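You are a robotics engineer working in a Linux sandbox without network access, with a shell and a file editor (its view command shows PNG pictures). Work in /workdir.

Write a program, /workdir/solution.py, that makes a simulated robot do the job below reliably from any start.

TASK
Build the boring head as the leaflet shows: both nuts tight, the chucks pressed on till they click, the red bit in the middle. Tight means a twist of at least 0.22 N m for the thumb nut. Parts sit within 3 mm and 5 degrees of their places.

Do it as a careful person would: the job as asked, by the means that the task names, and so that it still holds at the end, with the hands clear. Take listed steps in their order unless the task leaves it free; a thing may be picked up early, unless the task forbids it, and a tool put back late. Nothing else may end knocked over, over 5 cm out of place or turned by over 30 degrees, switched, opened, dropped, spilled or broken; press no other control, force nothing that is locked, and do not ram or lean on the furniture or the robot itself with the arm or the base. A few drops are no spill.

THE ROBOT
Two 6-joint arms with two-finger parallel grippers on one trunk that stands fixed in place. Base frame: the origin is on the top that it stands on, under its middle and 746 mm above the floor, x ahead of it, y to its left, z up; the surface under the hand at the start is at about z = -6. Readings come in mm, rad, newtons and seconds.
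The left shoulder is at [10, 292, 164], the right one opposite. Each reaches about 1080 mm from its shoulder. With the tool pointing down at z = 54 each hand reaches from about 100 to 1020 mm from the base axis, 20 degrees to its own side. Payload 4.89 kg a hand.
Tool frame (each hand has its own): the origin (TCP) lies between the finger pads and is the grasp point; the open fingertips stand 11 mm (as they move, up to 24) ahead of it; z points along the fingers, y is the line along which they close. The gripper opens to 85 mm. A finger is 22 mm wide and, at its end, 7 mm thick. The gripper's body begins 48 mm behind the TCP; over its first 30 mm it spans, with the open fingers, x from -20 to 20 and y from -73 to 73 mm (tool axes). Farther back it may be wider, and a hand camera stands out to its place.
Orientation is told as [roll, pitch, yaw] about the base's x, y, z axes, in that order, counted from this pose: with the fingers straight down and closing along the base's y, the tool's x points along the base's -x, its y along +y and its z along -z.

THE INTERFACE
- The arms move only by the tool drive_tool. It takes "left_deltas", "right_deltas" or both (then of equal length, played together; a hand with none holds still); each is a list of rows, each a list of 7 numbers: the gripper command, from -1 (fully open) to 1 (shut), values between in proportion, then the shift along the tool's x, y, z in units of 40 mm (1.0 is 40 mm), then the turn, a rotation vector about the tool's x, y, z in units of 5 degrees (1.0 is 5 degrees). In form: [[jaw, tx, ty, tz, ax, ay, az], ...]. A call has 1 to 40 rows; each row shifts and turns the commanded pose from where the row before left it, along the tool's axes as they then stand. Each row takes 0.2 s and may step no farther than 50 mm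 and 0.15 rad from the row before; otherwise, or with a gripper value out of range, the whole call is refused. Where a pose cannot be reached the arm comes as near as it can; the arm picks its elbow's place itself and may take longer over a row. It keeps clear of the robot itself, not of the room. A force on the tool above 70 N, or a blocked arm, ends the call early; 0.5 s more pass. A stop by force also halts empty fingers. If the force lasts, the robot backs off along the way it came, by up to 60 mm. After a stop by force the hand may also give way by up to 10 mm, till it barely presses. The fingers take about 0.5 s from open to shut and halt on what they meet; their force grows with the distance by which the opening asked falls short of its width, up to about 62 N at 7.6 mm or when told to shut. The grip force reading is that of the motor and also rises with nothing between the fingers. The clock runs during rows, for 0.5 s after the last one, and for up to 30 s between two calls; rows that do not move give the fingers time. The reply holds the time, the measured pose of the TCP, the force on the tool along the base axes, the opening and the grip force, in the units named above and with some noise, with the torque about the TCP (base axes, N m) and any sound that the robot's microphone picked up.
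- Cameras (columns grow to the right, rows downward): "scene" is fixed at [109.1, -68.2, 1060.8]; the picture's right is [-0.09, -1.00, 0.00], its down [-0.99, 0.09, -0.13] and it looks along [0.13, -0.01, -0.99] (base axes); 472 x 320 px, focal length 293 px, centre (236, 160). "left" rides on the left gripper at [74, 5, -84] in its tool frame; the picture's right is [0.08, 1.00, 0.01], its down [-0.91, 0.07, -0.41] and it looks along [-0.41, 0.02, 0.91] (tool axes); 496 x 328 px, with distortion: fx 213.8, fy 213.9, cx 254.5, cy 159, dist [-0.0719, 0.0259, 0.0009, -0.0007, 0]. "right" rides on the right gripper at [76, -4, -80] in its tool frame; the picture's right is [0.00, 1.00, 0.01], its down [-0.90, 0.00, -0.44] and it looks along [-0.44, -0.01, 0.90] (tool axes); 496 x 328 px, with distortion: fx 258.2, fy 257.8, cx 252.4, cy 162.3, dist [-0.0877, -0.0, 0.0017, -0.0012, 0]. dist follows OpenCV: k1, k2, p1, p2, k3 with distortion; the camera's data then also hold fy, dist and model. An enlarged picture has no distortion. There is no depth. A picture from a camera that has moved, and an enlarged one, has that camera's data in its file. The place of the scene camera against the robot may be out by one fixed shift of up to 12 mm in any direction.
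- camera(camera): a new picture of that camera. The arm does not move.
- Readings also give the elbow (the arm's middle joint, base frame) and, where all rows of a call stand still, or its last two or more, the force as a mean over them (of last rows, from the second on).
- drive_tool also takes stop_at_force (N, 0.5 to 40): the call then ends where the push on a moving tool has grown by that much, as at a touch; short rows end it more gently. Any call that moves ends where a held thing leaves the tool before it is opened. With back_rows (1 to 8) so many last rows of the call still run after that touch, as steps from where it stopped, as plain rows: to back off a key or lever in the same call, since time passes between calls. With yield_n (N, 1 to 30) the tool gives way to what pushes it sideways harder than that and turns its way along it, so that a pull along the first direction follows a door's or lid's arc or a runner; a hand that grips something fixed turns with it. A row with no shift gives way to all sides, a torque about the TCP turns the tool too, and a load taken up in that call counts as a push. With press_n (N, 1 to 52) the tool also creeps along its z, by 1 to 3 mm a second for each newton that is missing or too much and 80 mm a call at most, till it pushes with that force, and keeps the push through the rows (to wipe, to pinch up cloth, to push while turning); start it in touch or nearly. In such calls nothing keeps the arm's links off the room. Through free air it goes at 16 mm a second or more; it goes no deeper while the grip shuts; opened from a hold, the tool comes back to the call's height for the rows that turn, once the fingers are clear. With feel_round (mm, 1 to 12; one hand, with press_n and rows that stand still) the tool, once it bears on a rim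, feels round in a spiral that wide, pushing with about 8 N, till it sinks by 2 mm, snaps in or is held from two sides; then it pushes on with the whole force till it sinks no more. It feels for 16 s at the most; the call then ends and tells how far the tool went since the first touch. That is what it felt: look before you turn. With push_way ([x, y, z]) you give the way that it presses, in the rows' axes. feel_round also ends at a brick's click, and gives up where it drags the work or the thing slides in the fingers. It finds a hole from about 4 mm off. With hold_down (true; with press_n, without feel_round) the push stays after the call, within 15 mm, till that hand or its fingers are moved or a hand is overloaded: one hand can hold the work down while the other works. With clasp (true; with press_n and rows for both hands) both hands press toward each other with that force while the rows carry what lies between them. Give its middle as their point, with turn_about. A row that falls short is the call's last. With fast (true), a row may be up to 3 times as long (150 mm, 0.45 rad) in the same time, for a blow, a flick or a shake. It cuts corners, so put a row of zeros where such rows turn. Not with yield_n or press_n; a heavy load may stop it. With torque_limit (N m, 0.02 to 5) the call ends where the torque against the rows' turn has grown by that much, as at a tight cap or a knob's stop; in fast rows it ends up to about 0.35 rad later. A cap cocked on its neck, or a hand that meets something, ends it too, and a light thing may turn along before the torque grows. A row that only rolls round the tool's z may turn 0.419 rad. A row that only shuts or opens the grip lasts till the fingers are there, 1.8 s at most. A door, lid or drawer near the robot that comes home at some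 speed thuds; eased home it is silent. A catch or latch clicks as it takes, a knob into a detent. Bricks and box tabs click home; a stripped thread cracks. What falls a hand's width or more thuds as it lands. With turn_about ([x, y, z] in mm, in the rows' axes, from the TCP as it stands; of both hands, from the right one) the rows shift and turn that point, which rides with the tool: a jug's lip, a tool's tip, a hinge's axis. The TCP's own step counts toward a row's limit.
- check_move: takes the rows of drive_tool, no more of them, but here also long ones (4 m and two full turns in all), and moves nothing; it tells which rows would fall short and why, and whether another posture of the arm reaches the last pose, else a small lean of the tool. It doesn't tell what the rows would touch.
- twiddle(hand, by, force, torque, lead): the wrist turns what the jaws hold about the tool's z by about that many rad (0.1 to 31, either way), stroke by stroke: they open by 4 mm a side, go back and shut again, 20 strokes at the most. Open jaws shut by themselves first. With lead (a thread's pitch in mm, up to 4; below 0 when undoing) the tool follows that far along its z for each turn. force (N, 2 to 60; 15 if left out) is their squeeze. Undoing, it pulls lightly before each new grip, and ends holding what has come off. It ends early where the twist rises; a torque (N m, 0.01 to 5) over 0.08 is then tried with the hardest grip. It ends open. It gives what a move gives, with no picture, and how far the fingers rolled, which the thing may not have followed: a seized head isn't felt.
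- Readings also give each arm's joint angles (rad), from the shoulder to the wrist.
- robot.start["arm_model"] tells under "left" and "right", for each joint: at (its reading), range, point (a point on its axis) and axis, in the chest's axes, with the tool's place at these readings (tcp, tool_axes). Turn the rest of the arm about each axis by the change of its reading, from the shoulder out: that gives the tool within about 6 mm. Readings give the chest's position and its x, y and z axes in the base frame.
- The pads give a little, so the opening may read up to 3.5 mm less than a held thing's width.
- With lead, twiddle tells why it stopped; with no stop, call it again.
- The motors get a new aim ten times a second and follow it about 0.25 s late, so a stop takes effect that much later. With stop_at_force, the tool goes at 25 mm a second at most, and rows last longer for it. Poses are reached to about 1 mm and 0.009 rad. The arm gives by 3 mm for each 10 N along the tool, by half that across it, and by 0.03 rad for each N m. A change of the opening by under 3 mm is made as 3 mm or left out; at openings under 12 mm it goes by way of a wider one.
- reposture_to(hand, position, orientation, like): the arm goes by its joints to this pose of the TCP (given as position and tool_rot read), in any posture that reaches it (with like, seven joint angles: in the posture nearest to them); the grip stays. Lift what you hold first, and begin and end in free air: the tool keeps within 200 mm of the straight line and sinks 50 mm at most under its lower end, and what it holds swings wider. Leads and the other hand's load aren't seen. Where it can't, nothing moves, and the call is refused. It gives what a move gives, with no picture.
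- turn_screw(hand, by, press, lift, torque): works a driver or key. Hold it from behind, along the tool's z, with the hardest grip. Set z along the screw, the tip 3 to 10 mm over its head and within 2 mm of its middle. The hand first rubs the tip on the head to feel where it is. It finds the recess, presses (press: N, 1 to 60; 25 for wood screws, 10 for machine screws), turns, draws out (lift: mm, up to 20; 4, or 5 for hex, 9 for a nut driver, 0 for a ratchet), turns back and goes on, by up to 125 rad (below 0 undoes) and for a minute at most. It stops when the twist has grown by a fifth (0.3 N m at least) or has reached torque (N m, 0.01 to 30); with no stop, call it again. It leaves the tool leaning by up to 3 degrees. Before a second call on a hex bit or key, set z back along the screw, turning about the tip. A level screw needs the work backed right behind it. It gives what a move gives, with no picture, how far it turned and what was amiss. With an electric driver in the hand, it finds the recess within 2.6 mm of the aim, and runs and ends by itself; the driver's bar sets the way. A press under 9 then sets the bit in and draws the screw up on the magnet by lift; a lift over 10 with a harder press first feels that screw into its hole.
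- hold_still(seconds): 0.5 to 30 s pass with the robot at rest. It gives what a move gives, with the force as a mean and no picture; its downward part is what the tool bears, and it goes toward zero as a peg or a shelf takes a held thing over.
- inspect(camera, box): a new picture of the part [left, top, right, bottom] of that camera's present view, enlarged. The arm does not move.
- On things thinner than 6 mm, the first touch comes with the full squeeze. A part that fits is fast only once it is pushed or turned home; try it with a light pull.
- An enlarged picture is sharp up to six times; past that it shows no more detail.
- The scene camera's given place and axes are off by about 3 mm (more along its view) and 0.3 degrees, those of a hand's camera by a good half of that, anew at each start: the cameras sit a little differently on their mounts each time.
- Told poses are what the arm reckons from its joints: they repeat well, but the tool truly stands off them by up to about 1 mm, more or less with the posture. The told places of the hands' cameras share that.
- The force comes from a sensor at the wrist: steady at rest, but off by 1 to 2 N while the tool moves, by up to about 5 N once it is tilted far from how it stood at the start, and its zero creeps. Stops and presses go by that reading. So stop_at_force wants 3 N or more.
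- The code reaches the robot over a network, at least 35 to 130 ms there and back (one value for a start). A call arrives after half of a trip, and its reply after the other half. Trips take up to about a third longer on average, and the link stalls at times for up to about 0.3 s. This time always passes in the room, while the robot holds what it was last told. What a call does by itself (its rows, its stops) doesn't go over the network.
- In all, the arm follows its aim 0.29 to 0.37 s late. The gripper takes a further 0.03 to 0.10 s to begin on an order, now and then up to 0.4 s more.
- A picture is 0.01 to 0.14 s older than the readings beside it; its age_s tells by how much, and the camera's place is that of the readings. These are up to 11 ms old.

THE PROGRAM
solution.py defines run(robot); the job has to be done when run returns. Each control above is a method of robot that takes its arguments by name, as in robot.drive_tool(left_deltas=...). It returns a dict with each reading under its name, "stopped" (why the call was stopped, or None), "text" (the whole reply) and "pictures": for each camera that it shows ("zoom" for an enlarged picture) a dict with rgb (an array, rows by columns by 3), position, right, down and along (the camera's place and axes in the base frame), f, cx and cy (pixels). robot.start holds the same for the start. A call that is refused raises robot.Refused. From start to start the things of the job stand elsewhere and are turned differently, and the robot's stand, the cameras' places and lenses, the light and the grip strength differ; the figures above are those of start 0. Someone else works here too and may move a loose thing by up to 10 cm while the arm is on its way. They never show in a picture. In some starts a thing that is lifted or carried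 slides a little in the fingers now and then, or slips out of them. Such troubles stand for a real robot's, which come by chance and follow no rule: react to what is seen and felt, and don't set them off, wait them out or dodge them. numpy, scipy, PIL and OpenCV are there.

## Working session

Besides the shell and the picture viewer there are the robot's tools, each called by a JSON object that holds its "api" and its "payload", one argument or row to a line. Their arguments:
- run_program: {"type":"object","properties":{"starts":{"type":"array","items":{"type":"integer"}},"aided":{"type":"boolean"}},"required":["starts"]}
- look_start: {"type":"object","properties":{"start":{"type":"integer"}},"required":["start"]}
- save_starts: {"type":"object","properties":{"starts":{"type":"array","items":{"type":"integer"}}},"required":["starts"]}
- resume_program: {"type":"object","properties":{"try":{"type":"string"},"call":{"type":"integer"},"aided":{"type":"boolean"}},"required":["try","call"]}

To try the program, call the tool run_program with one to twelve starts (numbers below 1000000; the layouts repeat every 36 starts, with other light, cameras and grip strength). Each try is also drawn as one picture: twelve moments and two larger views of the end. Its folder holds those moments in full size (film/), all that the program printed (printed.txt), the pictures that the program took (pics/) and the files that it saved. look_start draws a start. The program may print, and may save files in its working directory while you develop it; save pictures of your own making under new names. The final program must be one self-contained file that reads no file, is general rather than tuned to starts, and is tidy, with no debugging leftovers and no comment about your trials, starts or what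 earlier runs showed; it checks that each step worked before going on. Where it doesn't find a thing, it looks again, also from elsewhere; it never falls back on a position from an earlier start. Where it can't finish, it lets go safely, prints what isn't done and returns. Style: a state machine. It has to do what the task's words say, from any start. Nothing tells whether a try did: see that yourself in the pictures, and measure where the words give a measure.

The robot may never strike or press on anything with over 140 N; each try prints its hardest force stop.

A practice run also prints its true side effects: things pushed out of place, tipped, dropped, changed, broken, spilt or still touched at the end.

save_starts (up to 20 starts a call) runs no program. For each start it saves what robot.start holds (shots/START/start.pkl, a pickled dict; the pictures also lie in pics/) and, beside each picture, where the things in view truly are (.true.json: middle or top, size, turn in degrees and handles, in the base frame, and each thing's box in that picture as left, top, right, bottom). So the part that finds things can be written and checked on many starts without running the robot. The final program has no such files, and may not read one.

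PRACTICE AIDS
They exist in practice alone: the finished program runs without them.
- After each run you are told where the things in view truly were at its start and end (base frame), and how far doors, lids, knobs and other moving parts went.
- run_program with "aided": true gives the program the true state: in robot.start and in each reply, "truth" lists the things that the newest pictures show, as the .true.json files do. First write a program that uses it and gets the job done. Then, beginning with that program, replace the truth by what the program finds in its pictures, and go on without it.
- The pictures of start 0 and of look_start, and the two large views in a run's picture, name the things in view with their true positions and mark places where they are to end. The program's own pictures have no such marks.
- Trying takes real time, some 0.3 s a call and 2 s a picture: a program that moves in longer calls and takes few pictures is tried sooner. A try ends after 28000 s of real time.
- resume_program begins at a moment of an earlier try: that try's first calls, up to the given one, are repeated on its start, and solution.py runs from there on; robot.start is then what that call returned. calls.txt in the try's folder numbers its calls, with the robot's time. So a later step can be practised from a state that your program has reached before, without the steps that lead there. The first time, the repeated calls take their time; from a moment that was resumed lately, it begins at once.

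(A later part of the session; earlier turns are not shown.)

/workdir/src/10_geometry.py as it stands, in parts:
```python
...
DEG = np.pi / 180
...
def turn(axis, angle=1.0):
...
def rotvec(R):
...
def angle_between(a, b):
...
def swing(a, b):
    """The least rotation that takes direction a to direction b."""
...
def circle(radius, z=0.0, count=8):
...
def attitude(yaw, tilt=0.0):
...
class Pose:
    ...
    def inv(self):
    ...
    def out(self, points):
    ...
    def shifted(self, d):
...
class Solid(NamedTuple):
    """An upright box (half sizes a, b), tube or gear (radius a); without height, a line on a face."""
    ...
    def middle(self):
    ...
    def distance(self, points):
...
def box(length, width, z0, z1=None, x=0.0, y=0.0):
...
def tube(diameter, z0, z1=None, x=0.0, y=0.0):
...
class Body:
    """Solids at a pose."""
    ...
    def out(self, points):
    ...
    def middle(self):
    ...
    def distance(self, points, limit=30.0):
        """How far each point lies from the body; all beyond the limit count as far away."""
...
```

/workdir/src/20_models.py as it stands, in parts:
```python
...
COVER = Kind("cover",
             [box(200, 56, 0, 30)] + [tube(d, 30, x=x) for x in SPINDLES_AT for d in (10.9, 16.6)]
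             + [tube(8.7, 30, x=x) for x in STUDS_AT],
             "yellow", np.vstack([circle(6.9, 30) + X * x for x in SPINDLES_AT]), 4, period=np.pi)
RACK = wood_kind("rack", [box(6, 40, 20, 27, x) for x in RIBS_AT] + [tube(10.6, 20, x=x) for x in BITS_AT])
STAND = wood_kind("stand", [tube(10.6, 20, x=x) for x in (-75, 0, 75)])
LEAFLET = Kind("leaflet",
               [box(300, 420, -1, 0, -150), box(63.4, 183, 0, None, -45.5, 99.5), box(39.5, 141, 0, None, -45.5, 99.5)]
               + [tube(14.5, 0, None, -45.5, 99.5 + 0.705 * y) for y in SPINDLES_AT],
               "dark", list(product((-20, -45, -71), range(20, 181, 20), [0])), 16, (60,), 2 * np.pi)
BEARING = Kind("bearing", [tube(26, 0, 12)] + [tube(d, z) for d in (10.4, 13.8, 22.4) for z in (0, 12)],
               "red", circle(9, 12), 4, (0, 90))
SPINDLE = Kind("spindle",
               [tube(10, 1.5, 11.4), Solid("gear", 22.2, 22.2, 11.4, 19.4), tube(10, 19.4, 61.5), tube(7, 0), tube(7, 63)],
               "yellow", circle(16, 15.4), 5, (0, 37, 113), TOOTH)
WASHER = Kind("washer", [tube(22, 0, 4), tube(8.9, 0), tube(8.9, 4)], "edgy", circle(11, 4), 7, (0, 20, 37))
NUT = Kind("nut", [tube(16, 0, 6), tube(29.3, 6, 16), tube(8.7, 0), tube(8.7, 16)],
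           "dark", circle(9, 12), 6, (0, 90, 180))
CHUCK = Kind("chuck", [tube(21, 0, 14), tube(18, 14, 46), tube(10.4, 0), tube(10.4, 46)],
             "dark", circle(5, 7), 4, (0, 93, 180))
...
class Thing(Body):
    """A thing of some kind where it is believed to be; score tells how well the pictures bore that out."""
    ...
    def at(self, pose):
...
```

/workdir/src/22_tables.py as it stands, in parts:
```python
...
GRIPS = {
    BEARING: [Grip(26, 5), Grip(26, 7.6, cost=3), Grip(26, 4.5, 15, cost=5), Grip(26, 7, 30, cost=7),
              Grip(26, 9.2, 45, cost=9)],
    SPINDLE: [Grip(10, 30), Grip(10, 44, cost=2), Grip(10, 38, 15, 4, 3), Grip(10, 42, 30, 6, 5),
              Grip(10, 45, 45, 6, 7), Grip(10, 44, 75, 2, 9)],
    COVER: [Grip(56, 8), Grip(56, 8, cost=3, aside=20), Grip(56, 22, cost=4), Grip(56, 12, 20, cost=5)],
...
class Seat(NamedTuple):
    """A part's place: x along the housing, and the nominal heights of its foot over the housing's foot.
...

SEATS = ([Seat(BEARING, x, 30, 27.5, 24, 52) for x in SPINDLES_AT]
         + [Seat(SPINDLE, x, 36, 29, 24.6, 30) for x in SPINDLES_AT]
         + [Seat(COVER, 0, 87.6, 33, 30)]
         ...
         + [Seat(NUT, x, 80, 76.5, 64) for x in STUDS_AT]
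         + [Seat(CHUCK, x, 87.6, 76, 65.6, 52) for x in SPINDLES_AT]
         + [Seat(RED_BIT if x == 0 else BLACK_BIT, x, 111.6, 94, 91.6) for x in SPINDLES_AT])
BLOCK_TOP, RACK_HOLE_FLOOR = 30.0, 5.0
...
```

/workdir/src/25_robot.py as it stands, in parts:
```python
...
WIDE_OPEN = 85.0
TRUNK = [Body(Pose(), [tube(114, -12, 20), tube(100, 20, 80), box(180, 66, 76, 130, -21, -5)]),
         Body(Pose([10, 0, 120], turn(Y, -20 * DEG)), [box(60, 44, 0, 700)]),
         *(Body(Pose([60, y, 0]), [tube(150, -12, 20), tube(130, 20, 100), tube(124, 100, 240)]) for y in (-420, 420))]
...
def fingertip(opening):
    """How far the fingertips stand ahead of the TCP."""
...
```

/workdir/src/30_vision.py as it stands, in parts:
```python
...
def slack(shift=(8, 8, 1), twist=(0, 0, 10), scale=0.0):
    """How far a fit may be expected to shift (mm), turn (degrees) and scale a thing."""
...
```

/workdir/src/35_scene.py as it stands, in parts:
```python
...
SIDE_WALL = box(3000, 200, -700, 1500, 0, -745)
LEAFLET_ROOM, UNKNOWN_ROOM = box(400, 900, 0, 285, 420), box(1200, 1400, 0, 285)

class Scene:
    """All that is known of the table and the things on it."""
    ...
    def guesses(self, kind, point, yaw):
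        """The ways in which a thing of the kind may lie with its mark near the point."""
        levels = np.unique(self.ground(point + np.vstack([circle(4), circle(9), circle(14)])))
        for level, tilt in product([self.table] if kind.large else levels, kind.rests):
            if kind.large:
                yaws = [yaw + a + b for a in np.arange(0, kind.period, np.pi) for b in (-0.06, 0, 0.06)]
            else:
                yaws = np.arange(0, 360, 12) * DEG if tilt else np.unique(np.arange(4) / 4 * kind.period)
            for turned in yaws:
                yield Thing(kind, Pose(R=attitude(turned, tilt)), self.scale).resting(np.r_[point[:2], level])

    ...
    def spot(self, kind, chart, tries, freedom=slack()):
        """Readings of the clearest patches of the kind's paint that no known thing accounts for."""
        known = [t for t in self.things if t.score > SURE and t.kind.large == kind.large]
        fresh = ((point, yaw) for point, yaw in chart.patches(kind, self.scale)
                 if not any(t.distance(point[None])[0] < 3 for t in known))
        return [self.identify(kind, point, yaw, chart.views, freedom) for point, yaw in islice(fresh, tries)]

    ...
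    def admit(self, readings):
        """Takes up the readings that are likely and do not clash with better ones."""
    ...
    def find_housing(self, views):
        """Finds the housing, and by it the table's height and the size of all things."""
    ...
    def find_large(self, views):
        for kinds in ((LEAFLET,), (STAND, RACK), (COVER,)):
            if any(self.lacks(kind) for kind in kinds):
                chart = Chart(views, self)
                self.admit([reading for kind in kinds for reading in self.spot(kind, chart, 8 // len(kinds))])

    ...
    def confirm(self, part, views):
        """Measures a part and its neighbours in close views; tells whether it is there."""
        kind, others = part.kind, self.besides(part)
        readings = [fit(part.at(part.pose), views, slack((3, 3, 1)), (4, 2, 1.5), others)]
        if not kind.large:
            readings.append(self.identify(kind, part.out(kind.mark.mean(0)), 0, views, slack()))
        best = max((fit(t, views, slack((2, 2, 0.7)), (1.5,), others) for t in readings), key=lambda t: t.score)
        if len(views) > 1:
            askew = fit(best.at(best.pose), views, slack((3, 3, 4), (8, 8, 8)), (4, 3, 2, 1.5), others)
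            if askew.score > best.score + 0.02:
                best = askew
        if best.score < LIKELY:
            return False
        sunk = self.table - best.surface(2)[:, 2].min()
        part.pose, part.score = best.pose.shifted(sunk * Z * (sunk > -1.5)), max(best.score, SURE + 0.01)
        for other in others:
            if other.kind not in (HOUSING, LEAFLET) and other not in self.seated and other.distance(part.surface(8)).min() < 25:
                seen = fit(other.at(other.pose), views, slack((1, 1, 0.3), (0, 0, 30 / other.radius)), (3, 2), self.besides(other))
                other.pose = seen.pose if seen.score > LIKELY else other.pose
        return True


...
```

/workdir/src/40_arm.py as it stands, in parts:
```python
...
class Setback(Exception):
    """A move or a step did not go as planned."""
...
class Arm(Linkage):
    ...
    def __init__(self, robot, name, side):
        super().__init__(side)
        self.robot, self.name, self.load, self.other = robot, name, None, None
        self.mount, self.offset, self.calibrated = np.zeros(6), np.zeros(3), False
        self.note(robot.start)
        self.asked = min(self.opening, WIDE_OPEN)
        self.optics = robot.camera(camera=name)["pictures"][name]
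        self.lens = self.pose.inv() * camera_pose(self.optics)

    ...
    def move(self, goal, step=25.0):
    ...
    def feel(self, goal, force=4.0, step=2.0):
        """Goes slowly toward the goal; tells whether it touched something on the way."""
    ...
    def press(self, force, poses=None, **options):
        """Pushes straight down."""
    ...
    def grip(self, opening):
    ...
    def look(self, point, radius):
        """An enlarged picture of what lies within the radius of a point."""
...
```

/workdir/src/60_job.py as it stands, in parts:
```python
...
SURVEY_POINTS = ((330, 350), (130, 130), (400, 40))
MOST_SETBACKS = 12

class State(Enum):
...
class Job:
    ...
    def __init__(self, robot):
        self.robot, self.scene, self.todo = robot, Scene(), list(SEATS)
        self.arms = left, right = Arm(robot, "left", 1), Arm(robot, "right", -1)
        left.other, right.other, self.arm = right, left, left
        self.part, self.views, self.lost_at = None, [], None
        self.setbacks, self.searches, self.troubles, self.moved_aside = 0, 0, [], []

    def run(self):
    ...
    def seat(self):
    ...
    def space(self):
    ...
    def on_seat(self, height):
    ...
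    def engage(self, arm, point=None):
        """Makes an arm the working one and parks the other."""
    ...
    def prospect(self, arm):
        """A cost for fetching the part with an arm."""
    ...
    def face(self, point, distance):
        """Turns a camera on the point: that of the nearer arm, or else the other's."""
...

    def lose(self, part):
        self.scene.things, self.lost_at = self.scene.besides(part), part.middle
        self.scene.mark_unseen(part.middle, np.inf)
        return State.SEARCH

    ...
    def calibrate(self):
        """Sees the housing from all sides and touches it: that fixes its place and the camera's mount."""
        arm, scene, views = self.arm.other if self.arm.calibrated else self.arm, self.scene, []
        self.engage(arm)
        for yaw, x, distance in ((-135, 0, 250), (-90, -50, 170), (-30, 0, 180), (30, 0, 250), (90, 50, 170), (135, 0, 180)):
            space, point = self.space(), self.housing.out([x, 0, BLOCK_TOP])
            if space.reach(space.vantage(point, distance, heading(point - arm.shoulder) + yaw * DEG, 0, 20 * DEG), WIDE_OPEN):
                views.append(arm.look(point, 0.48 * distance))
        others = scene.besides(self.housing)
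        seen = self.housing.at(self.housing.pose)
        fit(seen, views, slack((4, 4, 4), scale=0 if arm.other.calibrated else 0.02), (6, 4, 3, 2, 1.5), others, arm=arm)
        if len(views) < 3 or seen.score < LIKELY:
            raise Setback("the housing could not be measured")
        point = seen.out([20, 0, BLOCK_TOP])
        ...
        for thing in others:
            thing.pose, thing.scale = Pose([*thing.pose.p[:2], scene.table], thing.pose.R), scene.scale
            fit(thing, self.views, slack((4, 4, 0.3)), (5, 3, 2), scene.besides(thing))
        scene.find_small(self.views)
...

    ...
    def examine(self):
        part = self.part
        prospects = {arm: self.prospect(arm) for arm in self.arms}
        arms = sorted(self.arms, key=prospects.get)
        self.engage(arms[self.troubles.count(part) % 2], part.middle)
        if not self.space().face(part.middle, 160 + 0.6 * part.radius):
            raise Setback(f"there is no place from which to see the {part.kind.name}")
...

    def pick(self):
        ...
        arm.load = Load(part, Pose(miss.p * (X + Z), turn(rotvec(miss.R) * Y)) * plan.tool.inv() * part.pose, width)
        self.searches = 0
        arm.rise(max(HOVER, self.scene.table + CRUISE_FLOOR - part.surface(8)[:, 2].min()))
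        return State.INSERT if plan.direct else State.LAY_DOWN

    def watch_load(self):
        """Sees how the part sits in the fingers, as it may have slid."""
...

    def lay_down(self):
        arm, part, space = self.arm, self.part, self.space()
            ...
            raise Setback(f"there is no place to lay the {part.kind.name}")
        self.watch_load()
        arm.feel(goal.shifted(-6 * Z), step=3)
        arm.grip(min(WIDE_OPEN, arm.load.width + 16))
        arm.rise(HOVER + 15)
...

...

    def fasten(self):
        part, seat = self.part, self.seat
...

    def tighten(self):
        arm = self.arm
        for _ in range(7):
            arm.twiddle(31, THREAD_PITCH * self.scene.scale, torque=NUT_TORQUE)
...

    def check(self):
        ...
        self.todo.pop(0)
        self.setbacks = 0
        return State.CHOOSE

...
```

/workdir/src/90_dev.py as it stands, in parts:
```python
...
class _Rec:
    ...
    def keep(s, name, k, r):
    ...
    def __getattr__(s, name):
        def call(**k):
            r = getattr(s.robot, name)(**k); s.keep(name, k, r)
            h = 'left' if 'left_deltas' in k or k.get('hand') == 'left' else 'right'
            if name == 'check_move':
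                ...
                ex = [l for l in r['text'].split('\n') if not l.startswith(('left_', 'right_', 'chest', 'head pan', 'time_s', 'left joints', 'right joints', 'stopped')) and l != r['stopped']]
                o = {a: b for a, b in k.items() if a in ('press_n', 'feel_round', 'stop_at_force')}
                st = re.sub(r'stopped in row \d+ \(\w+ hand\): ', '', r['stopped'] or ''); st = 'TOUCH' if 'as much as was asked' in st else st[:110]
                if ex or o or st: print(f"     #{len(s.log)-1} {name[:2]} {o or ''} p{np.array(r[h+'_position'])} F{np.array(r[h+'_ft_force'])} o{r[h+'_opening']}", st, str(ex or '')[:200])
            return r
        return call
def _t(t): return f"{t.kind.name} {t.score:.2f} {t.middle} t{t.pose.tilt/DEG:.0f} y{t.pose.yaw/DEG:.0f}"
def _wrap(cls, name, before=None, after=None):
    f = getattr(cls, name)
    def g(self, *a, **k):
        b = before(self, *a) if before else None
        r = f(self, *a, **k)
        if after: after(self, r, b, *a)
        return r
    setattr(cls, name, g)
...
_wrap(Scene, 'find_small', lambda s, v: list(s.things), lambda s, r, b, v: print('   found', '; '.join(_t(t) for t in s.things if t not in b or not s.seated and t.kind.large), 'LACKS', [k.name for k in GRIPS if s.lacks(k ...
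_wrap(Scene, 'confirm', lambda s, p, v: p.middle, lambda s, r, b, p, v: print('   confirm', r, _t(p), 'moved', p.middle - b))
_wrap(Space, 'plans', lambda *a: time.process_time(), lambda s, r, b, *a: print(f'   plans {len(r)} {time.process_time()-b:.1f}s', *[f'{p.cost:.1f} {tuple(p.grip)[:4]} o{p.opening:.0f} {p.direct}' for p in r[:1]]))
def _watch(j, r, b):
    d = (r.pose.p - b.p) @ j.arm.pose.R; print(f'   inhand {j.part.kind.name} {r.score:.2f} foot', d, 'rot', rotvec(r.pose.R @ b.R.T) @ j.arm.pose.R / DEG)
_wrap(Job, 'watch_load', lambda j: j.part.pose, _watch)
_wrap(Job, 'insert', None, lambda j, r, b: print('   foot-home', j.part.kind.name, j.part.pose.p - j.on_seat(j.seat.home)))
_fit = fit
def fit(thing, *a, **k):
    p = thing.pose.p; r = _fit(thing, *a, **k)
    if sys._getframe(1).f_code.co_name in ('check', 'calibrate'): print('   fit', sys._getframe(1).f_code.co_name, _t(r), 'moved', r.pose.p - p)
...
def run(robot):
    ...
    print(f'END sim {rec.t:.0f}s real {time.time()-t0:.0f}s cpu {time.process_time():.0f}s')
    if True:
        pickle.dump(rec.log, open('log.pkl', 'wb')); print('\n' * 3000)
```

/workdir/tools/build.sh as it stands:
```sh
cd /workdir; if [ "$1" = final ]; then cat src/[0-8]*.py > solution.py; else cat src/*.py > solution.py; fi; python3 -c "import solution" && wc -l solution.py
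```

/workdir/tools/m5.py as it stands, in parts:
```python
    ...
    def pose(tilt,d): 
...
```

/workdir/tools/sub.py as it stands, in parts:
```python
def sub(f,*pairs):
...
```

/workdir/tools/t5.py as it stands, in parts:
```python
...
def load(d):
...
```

```bash
cd /workdir && export OMP_NUM_THREADS=1 OPENBLAS_NUM_THREADS=1 && python3 - <<'E'
exec(open('/workdir/tools/sub.py').read())
sub('20_models.py','[tube(10, 1.5, 11.4), Solid("gear", 22.2, 22.2, 11.4, 19.4), tube(10, 19.4, 61.5), tube(7, 0), tube(7, 63)]',
'[tube(10, 2.5, 12.4), Solid("gear", 22.1, 22.1, 12.4, 22.4), tube(10, 22.4, 60), tube(7.4, 0), tube(7.4, 63)]','circle(16, 15.4)','circle(16, 18)')
sub('22_tables.py','Seat(BEARING, x, 30, 27.5, 24, 52)','Seat(BEARING, x, 30, 28.6, 24, 52)','Seat(SPINDLE, x, 36, 29, 24.6, 30)','Seat(SPINDLE, x, 36, 31.5, 24.6, 52)',
'Seat(CHUCK, x, 87.6, 76, 65.6, 52)','Seat(CHUCK, x, 87.6, 80, 65.6, 52)','x, 111.6, 94, 91.6)','x, 111.6, 104, 91.6)')
sub('35_scene.py','0, 285, 420), box(1200, 1400, 0, 285)','0, 290, 420), box(1200, 1400, 0, 290)',
'''            for turned in yaws:
                yield Thing(kind, Pose(R=attitude(turned, tilt)), self.scale)''','''            for turned, scale in product(yaws, (0.94, 1, 1.06) if kind is LEAFLET else [self.scale]):
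                yield Thing(kind, Pose(R=attitude(turned, tilt)), scale)''',
'''                 if not any(t.distance(point[None])[0] < 3 for t in known))''','''                 if not any(t.distance(point[None])[0] < 3 for t in known)
                 and (kind is not LEAFLET or Body(self.bench, [LEAFLET_ROOM]).distance(point[None])[0] < 0))''',
'''                self.admit([reading for kind in kinds for reading in self.spot(kind, chart, 8 // len(kinds))])''',
'''                freedom = slack(scale=0.04 * (LEAFLET in kinds))
                self.admit([reading for kind in kinds for reading in self.spot(kind, chart, tries, freedom)])''',
'for kinds in ((LEAFLET,), (STAND, RACK), (COVER,)):','for kinds, tries in (([LEAFLET], 4), ([STAND, RACK], 4), ([COVER], 10)):',
'askew.score > best.score + 0.02','askew.score > best.score + 0.04')
sub('40_arm.py','self.robot, self.name, self.load, self.other = robot, name, None, None','self.robot, self.name, self.load, self.other = robot, name, None, None')
sub('60_job.py','MOST_SETBACKS = 12','MOST_SETBACKS, MOST_FETCHES = 12, 18',
'''        self.setbacks, self.searches, self.troubles, self.moved_aside = 0, 0, [], []
''','''        self.setbacks, self.fetches, self.searches = 0, 0, 0
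        self.troubles, self.moved_aside, self.first_sight = [], [], None
''',
'''            thing.pose, thing.scale = Pose([*thing.pose.p[:2], scene.table], thing.pose.R), scene.scale
''','''            thing.pose = Pose([*thing.pose.p[:2], scene.table], thing.pose.R)
            thing.scale = thing.scale if thing.kind is LEAFLET else scene.scale
''',
('        prospects = {arm','        if not self.space().face(part.middle, 160'),'''        self.fetches += 1
        if self.fetches > MOST_FETCHES:
            return State.FINISH
        prospects = {arm: self.prospect(arm) for arm in self.arms}
        arms = [arm for arm in sorted(self.arms, key=prospects.get) if prospects[arm] < min(prospects.values()) + 50]
        self.engage(arms[self.troubles.count(part) % len(arms)], part.middle)
''',
'''        self.searches = 0
''','''        self.searches, self.first_sight = 0, self.sight_load()
''',
('    def watch_load(self):','    def lay_down'),'',
'    def lose(self, part):','''    def sight_load(self):
        """The held part as the camera sees it, in the tool's frame."""
        arm, part = self.arm, self.part
        views = [arm.look(part.middle, part.radius + 8)]
        readings = [fit(part.at(part.pose.shifted(slide * arm.pose.z)), views, slack((1, 0.3, 3), (0.3, 5, 8)), (4, 3, 2, 1.5),
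                        axes=arm.pose.R) for slide in (0, 4, 8, -4)]
        seen = max(readings, key=lambda t: t.score + 0.03 * (t is readings[0]))
        seen.pose = arm.pose.inv() * seen.pose
        return seen

    def has_slid(self):
        """Compares how the part sits in the fingers with how it sat when taken, and notes any change."""
        arm, then, now = self.arm, self.first_sight, self.sight_load()
        change = now.pose * then.pose.inv()
        if now.score < 0.7 * then.score or norm(now.middle - then.middle) < 1.2 and angle_between(now.pose.z, then.pose.z) < 3 * DEG:
            return False
        arm.load, self.first_sight = arm.load._replace(hold=change * arm.load.hold), now
        self.part.pose = arm.pose * arm.load.hold
        return True

    def lose(self, part):''',
('        self.watch_load()\n        arm.feel(goal.shifted(-6','        arm.grip(min(WIDE_OPEN, arm.load.width + 16))'),'''        if self.has_slid():
            return State.LAY_DOWN
        arm.feel(goal.shifted(-6 * Z), step=3)
''',
('        self.watch_load()\n        arm.move(','    def fasten'),'''        if self.has_slid():
            return State.INSERT
        arm.move(goal.shifted((entry - home + 8) * Z))
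        arm.feel(goal.shifted(-3 * Z), force=8)
        for attempt in range(3):
            if part.pose.p[2] < caught:
                break
            if part.kind is SPINDLE and attempt == 1:
                axis = Pose(part.pose.p)
                arm.press(5, [axis * Pose(R=turn(Z, 12 * DEG * np.sin(t))) * axis.inv() * arm.pose for t in np.linspace(0, 2 * np.pi, 30)])
            else:
                arm.press(8, feel_round=4)
            arm.feel(arm.pose.shifted((home - 3 - part.pose.p[2]) * Z), force=10)
        if part.pose.p[2] > caught:
            raise Setback(f"the {part.kind.name} stands {part.pose.p[2] - home:.1f} mm over its seat")
        if part.pose.p[2] > home + 2 and part.kind is not NUT:
            arm.feel(arm.pose.shifted((home - 12 - part.pose.p[2]) * Z), force=30)
        arm.grip(arm.load.width + 9)
        return State.FASTEN

''',
'''        arm = self.arm
        for _ in range(7):''','''        arm, nut = self.arm, self.part
        height = nut.out(GRIPS[NUT][0].height * Z)[2] + fingertip(GRIPS[NUT][0].width * nut.scale)
        arm.move(Pose([*self.on_seat(0)[:2], height], swing(arm.pose.z, -Z) @ arm.pose.R), step=4)
        for _ in range(7):''',
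'        self.setbacks = 0\n','        self.setbacks = self.fetches = 0\n')
sub('90_dev.py',
"            r = getattr(s.robot, name)(**k); s.keep(name, k, r)\n","            if s.t > 2300 or len(s.log) > 1500 or 'JOB' in globals() and len(JOB.troubles) > 7: raise SystemError('dev limit')\n            r = getattr(s.robot, name)(**k); s.keep(name, k, r)\n",
("                o = {a: b","            return r\n"),'''                o = ' '.join(f'{a[:5]}{b:.0f}' for a, b in k.items() if a in ('press_n', 'feel_round', 'stop_at_force'))
                st = re.sub(r'stopped in row \\d+ \\(\\w+ hand\\): |; the commanded pose.*', '', r['stopped'] or ''); st = 'TOUCH' if 'as much as was asked' in st else 'SANK' if 'it sank' in st else st[:110]
                if ex or o or st: print(f"  #{len(s.log)-1} {name[:2]} {o} p{np.array(r[h+'_position'])} F{np.array(r[h+'_ft_force']).round().astype(int)} o{r[h+'_opening']}", st, re.sub(r'the \\w+ tool went since the first touch', '', str(ex or ''))[:200])
''',
("def _t(t)","def _wrap"),'''def _t(t): return f"{t.kind.name} {t.score:.2f} {t.middle} t{t.pose.tilt/DEG:.0f} y{t.pose.yaw/DEG:.0f}"
_N = {'ball bearing':BEARING,'geared spindle':SPINDLE,'thumb nut':NUT,'quick chuck':CHUCK,'gear cover':COVER,'thick washer':WASHER,'red dowel bit':RED_BIT,'black dowel bit':BLACK_BIT}
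def _true(p):
    t = next((e[2].get('truth') for e in JOB.robot.log[::-1] if e[0] == 'drive_tool'), None) or []
    t = [x for x in (t['things'] if isinstance(t, dict) else t) if _N.get(x['name']) is p.kind]
    if not t: return ''
    x = min(t, key=lambda x: norm(x['centre'] - p.middle)); return f"TRUE{x['centre'] - p.middle} t{x['tilt']}"
''',
"'moved', p.middle - b))","'moved', p.middle - b, _true(p)))",
("def _watch","_fit = fit"),'''def _watch(j, r, b):
    b = j.part.at(j.arm.load.hold); print(f'   inhand {j.part.kind.name} {r.score:.2f}', r.middle - b.middle, 'rot', rotvec(r.pose.R @ b.pose.R.T) / DEG, _true(j.part))
_wrap(Job, 'sight_load', None, _watch)
_wrap(Job, 'has_slid', None, lambda j, r, b: r and print('   SLID'))
_wrap(Job, 'insert', None, lambda j, r, b: r is State.FASTEN and print('   foot-home', j.part.kind.name, j.part.pose.p - j.on_seat(j.seat.home)))
_wrap(Job, 'check', None, lambda j, r, b: print('   checked', _true(j.part)))
''',"    if True:\n        pickle","    pickle")
E
sh tools/build.sh; cat > tools/t6.py <<'E'
__name__='x';exec(open('/workdir/tools/t5.py').read())
for d in('014_start0','014_start10','014_start2'):
    view,calls=load(d);vs=[view(i,int(k<12)) for k,i in enumerate(calls[:24])]
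    for v in vs:v.blockers=TRUNK
    sc=Scene();sc.find_housing(vs);sc.find_large(vs);print([(t.kind.name,round(float(t.score),2),t.middle.round().tolist(),round(float(t.scale),2)) for t in sc.things])
E
python3 tools/t6.py
```

```text
1644 solution.py
[('housing', 0.78, [281.0, -96.0, 33.0], 0.95), ('leaflet', 0.66, [603.0, -179.0, 136.0], 1.06), ('stand', 0.85, [379.0, 160.0, 3.0], 0.95), ('rack', 0.65, [282.0, -370.0, 8.0], 0.95), ('cover', 0.82, [489.0, -7.0, 8.0], 0.95)]
[('housing', 0.71, [255.0, 24.0, 36.0], 1.03), ('leaflet', 0.72, [559.0, 143.0, 125.0], 0.96), ('stand', 0.77, [243.0, 299.0, 5.0], 1.03), ('rack', 0.55, [365.0, -228.0, 10.0], 1.03), ('cover', 0.73, [379.0, -5.0, 11.0], 1.03)]
[('housing', 0.8, [311.0, 16.0, 31.0], 0.94), ('leaflet', 0.76, [654.0, -65.0, 118.0], 0.93), ('stand', 0.76, [404.0, 274.0, 2.0], 0.94), ('rack', 0.67, [318.0, -259.0, 6.0], 0.94), ('cover', 0.78, [522.0, 151.0, 8.0], 0.94)]
```

```bash
cd /workdir && sh tools/build.sh && wc -l solution.py src/*.py && cat src/60_job.py
```

```text
1644 solution.py
  1644 solution.py
    17 src/00_head.py
   245 src/10_geometry.py
    75 src/20_models.py
    60 src/22_tables.py
    78 src/25_robot.py
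   233 src/30_vision.py
   167 src/35_scene.py
   132 src/40_arm.py
   198 src/50_planning.py
   370 src/60_job.py
    69 src/90_dev.py
  3288 total
# ---------------------------------------------------------------- the job

SURVEY_POINTS = ((330, 350), (130, 130), (400, 40))
MOST_SETBACKS, MOST_FETCHES = 12, 18


class State(Enum):
    SURVEY = auto()
    CALIBRATE = auto()
    CHOOSE = auto()
    SEARCH = auto()
    EXAMINE = auto()
    PICK = auto()
    LAY_DOWN = auto()
    INSERT = auto()
    FASTEN = auto()
    CHECK = auto()
    RECOVER = auto()
    FINISH = auto()
    END = auto()


class Job:
    """The state machine: the method named like a state does its work and returns the next state."""

    def __init__(self, robot):
        self.robot, self.scene, self.todo = robot, Scene(), list(SEATS)
        self.arms = left, right = Arm(robot, "left", 1), Arm(robot, "right", -1)
        left.other, right.other, self.arm = right, left, left
        self.part, self.views, self.lost_at = None, [], None
        self.setbacks, self.fetches, self.searches = 0, 0, 0
        self.troubles, self.moved_aside, self.first_sight = [], [], None

    def run(self):
        state = State.SURVEY
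        while state is not State.END:
            try:
                state = getattr(self, state.name.lower())()
            except (Setback, self.robot.Refused) as trouble:
                print(f"{state.name}: {trouble}")
                self.setbacks += 1
                self.troubles.append(self.part)
                state = State.END if state is State.FINISH else State.RECOVER if self.setbacks < MOST_SETBACKS else State.FINISH
        for seat in self.todo:
            print(f"Not done: the {seat.kind.name} at {seat.x * self.scene.scale:+.0f} mm along the housing.")

    @property
    def seat(self):
        return self.todo[0]

    @property
    def housing(self):
        return self.scene.of(HOUSING)[0]

    def space(self):
        return Space(self.arm, self.scene, self.part if self.arm.load else None)

    def on_seat(self, height):
        return self.housing.out([self.seat.x, 0, height])

    def seat_poses(self):
        """The poses in which the part would be at home; a gear's teeth must meet its neighbour's gaps."""
        if self.part.kind is not self.seat.kind:
            return []
        yaw = self.housing.pose.yaw
        if self.part.kind is SPINDLE and self.scene.seated[-1].kind is SPINDLE:
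            yaw = 2 * yaw - self.scene.seated[-1].pose.yaw + TOOTH / 2
        spins = np.arange(0, 2 * np.pi, self.part.kind.period or 15 * DEG)
        return [Pose(self.on_seat(self.seat.home), attitude(yaw + spin)) for spin in spins]

    def park(self, arm, clear_of=None):
        pose = Space(arm, self.scene).parking(clear_of)
        return norm(pose.p - arm.pose.p) < 10 or Space(arm, self.scene).reach(pose, WIDE_OPEN)

    def engage(self, arm, point=None):
        """Makes an arm the working one and parks the other."""
        self.arm = arm
        if not (self.park(arm.other, point) or self.park(arm) and self.park(arm.other, point)):
            raise Setback(f"there is no way to park the {arm.other.name} arm")

    def prospect(self, arm):
        """A cost for fetching the part with an arm."""
        part = self.part
        parked = Space(arm.other, self.scene).parking(part.middle)
        plans = Space(arm, self.scene, other_at=parked).plans(part, self.seat_poses())
        return (plans[0].cost if plans else 99) + norm(part.middle - arm.shoulder) / 100 + 2 * (arm is not self.arm)

    def face(self, point, distance):
        """Turns a camera on the point: that of the nearer arm, or else the other's."""
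        for arm in sorted(self.arms, key=lambda arm: norm(point - arm.shoulder) - 200 * (arm is self.arm)):
            self.engage(arm, point)
            if self.space().face(point, distance):
                return True
        return False

    def touch(self, point, force=0):
        """Sets the shut fingers on a level face near the point and presses; returns the face's height."""
        arm, space = self.arm, self.space()
        tools = [Pose(point + fingertip(0) * Z, tool_axes(arm.pose.yaw + yaw)) for yaw in np.arange(0, 360, 15) * DEG]
        tools.sort(key=lambda tool: space.effort(tool) + space.crowding(tool.shifted(7 * Z), 0, 1))
        tool = next((tool for tool in tools[:6] if space.reach(tool.shifted(24 * Z), arm.asked, [tool])), None)
        if tool is None:
            raise Setback("there is no way to the place that is to be touched")
        arm.grip(0)
        if not arm.feel(tool.shifted(-7 * Z), step=3):
            raise Setback("the fingers felt nothing where a face was expected")
        if force:
            arm.press(force)
        height = arm.pose.p[2] - fingertip(0)
        arm.rise(HOVER + 0.3 * force)
        return height

    def sight_load(self):
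        """The held part as the camera sees it, in the tool's frame."""
        arm, part = self.arm, self.part
        views = [arm.look(part.middle, part.radius + 8)]
        readings = [fit(part.at(part.pose.shifted(slide * arm.pose.z)), views, slack((1, 0.3, 3), (0.3, 5, 8)), (4, 3, 2, 1.5),
                        axes=arm.pose.R) for slide in (0, 4, 8, -4)]
        seen = max(readings, key=lambda t: t.score + 0.03 * (t is readings[0]))
        seen.pose = arm.pose.inv() * seen.pose
        return seen

    def has_slid(self):
        """Compares how the part sits in the fingers with how it sat when taken, and notes any change."""
        arm, then, now = self.arm, self.first_sight, self.sight_load()
        change = now.pose * then.pose.inv()
        if now.score < 0.7 * then.score or norm(now.middle - then.middle) < 1.2 and angle_between(now.pose.z, then.pose.z) < 3 * DEG:
            return False
        arm.load, self.first_sight = arm.load._replace(hold=change * arm.load.hold), now
        self.part.pose = arm.pose * arm.load.hold
        return True

    def lose(self, part):
        self.scene.things, self.lost_at = self.scene.besides(part), part.middle
        self.scene.mark_unseen(part.middle, np.inf)
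        return State.SEARCH

    # ------------------------------------------------------------ states

    def survey(self):
        """Looks over the whole table from high up for the large things."""
        for arm in self.arms:
            arm.rise(max(0, 400 - arm.pose.p[2]))
        for arm, (x, y) in product(self.arms[::-1], SURVEY_POINTS):
            self.engage(arm)
            if self.space().face(np.array([x + 40 * self.setbacks, y * arm.side, 0]), 450):
                self.views += arm.look_around()
        self.scene.find_housing(self.views)
        if not self.scene.of(HOUSING):
            raise Setback("the housing is not to be seen")
        self.scene.find_large(self.views)
        self.lost_at = self.housing.middle
        return State.CALIBRATE

    def calibrate(self):
        """Sees the housing from all sides and touches it: that fixes its place and the camera's mount."""
        arm, scene, views = self.arm.other if self.arm.calibrated else self.arm, self.scene, []
        self.engage(arm)
        for yaw, x, distance in ((-135, 0, 250), (-90, -50, 170), (-30, 0, 180), (30, 0, 250), (90, 50, 170), (135, 0, 180)):
            space, point = self.space(), self.housing.out([x, 0, BLOCK_TOP])
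            if space.reach(space.vantage(point, distance, heading(point - arm.shoulder) + yaw * DEG, 0, 20 * DEG), WIDE_OPEN):
                views.append(arm.look(point, 0.48 * distance))
        others = scene.besides(self.housing)
        seen = self.housing.at(self.housing.pose)
        fit(seen, views, slack((4, 4, 4), scale=0 if arm.other.calibrated else 0.02), (6, 4, 3, 2, 1.5), others, arm=arm)
        if len(views) < 3 or seen.score < LIKELY:
            raise Setback("the housing could not be measured")
        point = seen.out([20, 0, BLOCK_TOP])
        error = self.touch(point) - point[2]
        seen.pose = seen.pose.shifted(error * Z)
        arm.mount[2] -= error
        arm.calibrated = True
        if not arm.other.calibrated:
            self.housing.pose, self.housing.scale, self.housing.score = seen.pose, seen.scale, 1.0
            scene.table, scene.scale = seen.pose.p[2], seen.scale
            return State.CALIBRATE
        arm.offset = self.housing.pose.p - seen.pose.p
        arm.pose = arm.pose.shifted(arm.offset)
        for thing in others:
            thing.pose = Pose([*thing.pose.p[:2], scene.table], thing.pose.R)
            thing.scale = thing.scale if thing.kind is LEAFLET else scene.scale
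            fit(thing, self.views, slack((4, 4, 0.3)), (5, 3, 2), scene.besides(thing))
        scene.find_small(self.views)
        return State.CHOOSE

    def choose(self):
        """Picks the part for the next seat, or a neighbour that stands in the way of it."""
        if not self.todo:
            return State.FINISH
        parts = self.scene.loose(self.seat.kind)
        if not parts or any(map(self.scene.lacks, GRIPS)) and self.scene.blind_spot(self.lost_at) is not None:
            return State.SEARCH
        self.part = min(parts, key=lambda t: (self.troubles.count(t) // 2, t.score < SURE, norm(t.middle - self.arm.pose.p)))
        if self.troubles.count(self.part) > 1:
            for other in self.scene.loose(BEARING, SPINDLE, COVER, NUT, CHUCK):
                if other not in [self.part, *self.moved_aside] and other.distance(self.part.surface(8)).min() < 22:
                    return self.move_aside(other)
        return State.EXAMINE

    def move_aside(self, part):
        self.part, self.lost_at = part, part.middle
        self.moved_aside.append(part)
        self.scene.mark_unseen(part.middle, 60)
        return State.EXAMINE

    def search(self):
        """Looks for missing parts: closely at doubtful ones, then where it has not looked, at last under the gears."""
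        scene = self.scene
        for part in scene.loose(*GRIPS):
            if part.score <= SURE:
                if not (self.face(part.middle, 180) and scene.confirm(part, [self.arm.look(part.middle, part.radius + 22)])):
                    scene.things.remove(part)
                    scene.mark_unseen(part.middle, 40, False)
                return State.CHOOSE
        point = scene.blind_spot(self.lost_at)
        if point is not None:
            scene.mark_unseen(point, 60, False)
            if self.face(point, 340 - 50 * self.searches):
                views = self.arm.look_around()
                scene.find_large(views)
                scene.find_small(views)
            return State.CHOOSE
        for gear in scene.loose(SPINDLE):
            if gear not in self.moved_aside:
                return self.move_aside(gear)
        self.searches += 1
        scene.mark_unseen(self.lost_at, np.inf)
        return State.CHOOSE if self.searches < 3 else State.FINISH

    def examine(self):
        part = self.part
        self.fetches += 1
        if self.fetches > MOST_FETCHES:
            return State.FINISH
        prospects = {arm: self.prospect(arm) for arm in self.arms}
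        arms = [arm for arm in sorted(self.arms, key=prospects.get) if prospects[arm] < min(prospects.values()) + 50]
        self.engage(arms[self.troubles.count(part) % len(arms)], part.middle)
        if not self.space().face(part.middle, 160 + 0.6 * part.radius):
            raise Setback(f"there is no place from which to see the {part.kind.name}")
        self.views = [self.arm.look(part.middle, part.radius + 22)]
        return State.PICK if self.scene.confirm(part, self.views) else self.lose(part)

    def pick(self):
        """Goes over the part, measures it once more from there, and then takes it."""
        arm, part, space = self.arm, self.part, self.space()
        plans = space.plans(part, self.seat_poses())
        plan = next((p for p in plans[:60] if space.reach(p.tool.shifted(HOVER * Z), p.opening, [p.tool])), None)
        if plan is None:
            raise Setback(f"the {arm.name} hand has no way to take the {part.kind.name}")
        if len(self.views) < 2:
            self.views.append(arm.look(part.middle, part.radius + 12))
            return State.PICK if self.scene.confirm(part, self.views) else self.lose(part)
        arm.feel(plan.tool.shifted(-plan.grip.feel * Z), force=5, step=4)
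        if arm.pose.p[2] > plan.tool.p[2] + 3:
            raise Setback(f"the fingers met something over the {part.kind.name}")
        arm.grip(0)
        width = plan.grip.width * part.scale
        if not -4 < arm.opening - width < 2.5:
            raise Setback(f"the fingers shut to {arm.opening:.1f} mm, which is not the {part.kind.name}'s width")
        miss = arm.pose.inv() * plan.tool
        arm.load = Load(part, Pose(miss.p * (X + Z), turn(rotvec(miss.R) * Y)) * plan.tool.inv() * part.pose, width)
        self.searches, self.first_sight = 0, self.sight_load()
        arm.rise(max(HOVER, self.scene.table + CRUISE_FLOOR - part.surface(8)[:, 2].min()))
        return State.INSERT if plan.direct else State.LAY_DOWN

    def lay_down(self):
        arm, part, space = self.arm, self.part, self.space()
        spots = list(space.free_spots((part.middle + self.housing.middle) / 2))
        goals = (goal for _, goal in space.set_downs(arm.load, arm.pose, spots))
        goal = next((goal for goal in goals if space.reach(goal.shifted(30 * Z), arm.load.width, [goal])), None)
        if goal is None:
            raise Setback(f"there is no place to lay the {part.kind.name}")
        if self.has_slid():
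            return State.LAY_DOWN
        arm.feel(goal.shifted(-6 * Z), step=3)
        arm.grip(min(WIDE_OPEN, arm.load.width + 16))
        arm.rise(HOVER + 15)
        return State.CHOOSE

    def insert(self):
        arm, part, seat, space = self.arm, self.part, self.seat, self.space()
        entry, caught, home = (self.on_seat(height)[2] for height in (seat.entry, seat.caught, seat.home))
        goals = (goal for _, goal in space.seatings(arm.load, self.seat_poses()))
        goal = next((g for g in goals if space.reach(g.shifted((entry - home + 22) * Z), arm.load.width, [g])), None)
        if goal is None:
            return State.LAY_DOWN
        if self.has_slid():
            return State.INSERT
        arm.move(goal.shifted((entry - home + 8) * Z))
        arm.feel(goal.shifted(-3 * Z), force=8)
        for attempt in range(3):
            if part.pose.p[2] < caught:
                break
            if part.kind is SPINDLE and attempt == 1:
                axis = Pose(part.pose.p)
                arm.press(5, [axis * Pose(R=turn(Z, 12 * DEG * np.sin(t))) * axis.inv() * arm.pose for t in np.linspace(0, 2 * np.pi, 30)])
            else:
                arm.press(8, feel_round=4)
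            arm.feel(arm.pose.shifted((home - 3 - part.pose.p[2]) * Z), force=10)
        if part.pose.p[2] > caught:
            raise Setback(f"the {part.kind.name} stands {part.pose.p[2] - home:.1f} mm over its seat")
        if part.pose.p[2] > home + 2 and part.kind is not NUT:
            arm.feel(arm.pose.shifted((home - 12 - part.pose.p[2]) * Z), force=30)
        arm.grip(arm.load.width + 9)
        return State.FASTEN

    def fasten(self):
        part, seat = self.part, self.seat
        if part.kind is NUT:
            self.tighten()
        top = self.on_seat(seat.home) + part.height * Z
        self.arm.rise(top[2] + fingertip(0) + 24 - self.arm.pose.p[2])
        if seat.push:
            for _ in range(3):
                proud = self.touch(top, seat.push) - top[2]
                if abs(proud) < 1.2:
                    break
            else:
                raise Setback(f"the {part.kind.name} stays {proud:.1f} mm proud")
        else:
            self.arm.rise(30)
        return State.CHECK

    def tighten(self):
        arm, nut = self.arm, self.part
        height = nut.out(GRIPS[NUT][0].height * Z)[2] + fingertip(GRIPS[NUT][0].width * nut.scale)
        arm.move(Pose([*self.on_seat(0)[:2], height], swing(arm.pose.z, -Z) @ arm.pose.R), step=4)
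        for _ in range(7):
            arm.twiddle(31, THREAD_PITCH * self.scene.scale, torque=NUT_TORQUE)
            if "rose to the torque" in arm.stopped:
                return
        raise Setback("the nut does not come tight")

    def check(self):
        arm, part, scene = self.arm, self.part, self.scene
        arm.grip(60)
        home = Pose(self.on_seat(self.seat.home), attitude(part.pose.yaw))
        view = arm.look(part.at(home).middle, part.radius + 12)
        seen = fit(part.at(home), [view], slack((0.5, 0.5, 2)), (4, 2, 1.5), scene.besides(part))
        part.pose, part.score = Pose(home.p, seen.pose.R), 1.0
        scene.seated.append(part)
        print(f"The {part.kind.name} at {self.seat.x * scene.scale:+.0f} mm is seated.")
        self.todo.pop(0)
        self.setbacks = self.fetches = 0
        return State.CHOOSE

    def recover(self):
        """Frees the hand and lifts it; a part that is still held is tried once more and then laid down."""
        arm = self.arm
        if not arm.load:
            arm.grip(min(WIDE_OPEN, arm.opening + 10))
        arm.rise(np.clip(self.scene.table + 230 - arm.pose.p[2], 0, 80))
        if arm.load:
            return State.INSERT if self.setbacks % 2 else State.LAY_DOWN
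        if all(arm.calibrated for arm in self.arms):
            return State.CHOOSE
        return State.CALIBRATE if self.scene.of(HOUSING) else State.SURVEY

    def finish(self):
        arm = self.arm
        if arm.load:
            arm.feel(arm.pose.shifted((self.scene.table - arm.pose.p[2]) * Z), step=4)
        arm.grip(min(WIDE_OPEN, arm.opening + 10))
        arm.rise(max(0, self.scene.table + 230 - arm.pose.p[2]))
        self.park(arm)
        return State.END


def run(robot):
    Job(robot).run()
```

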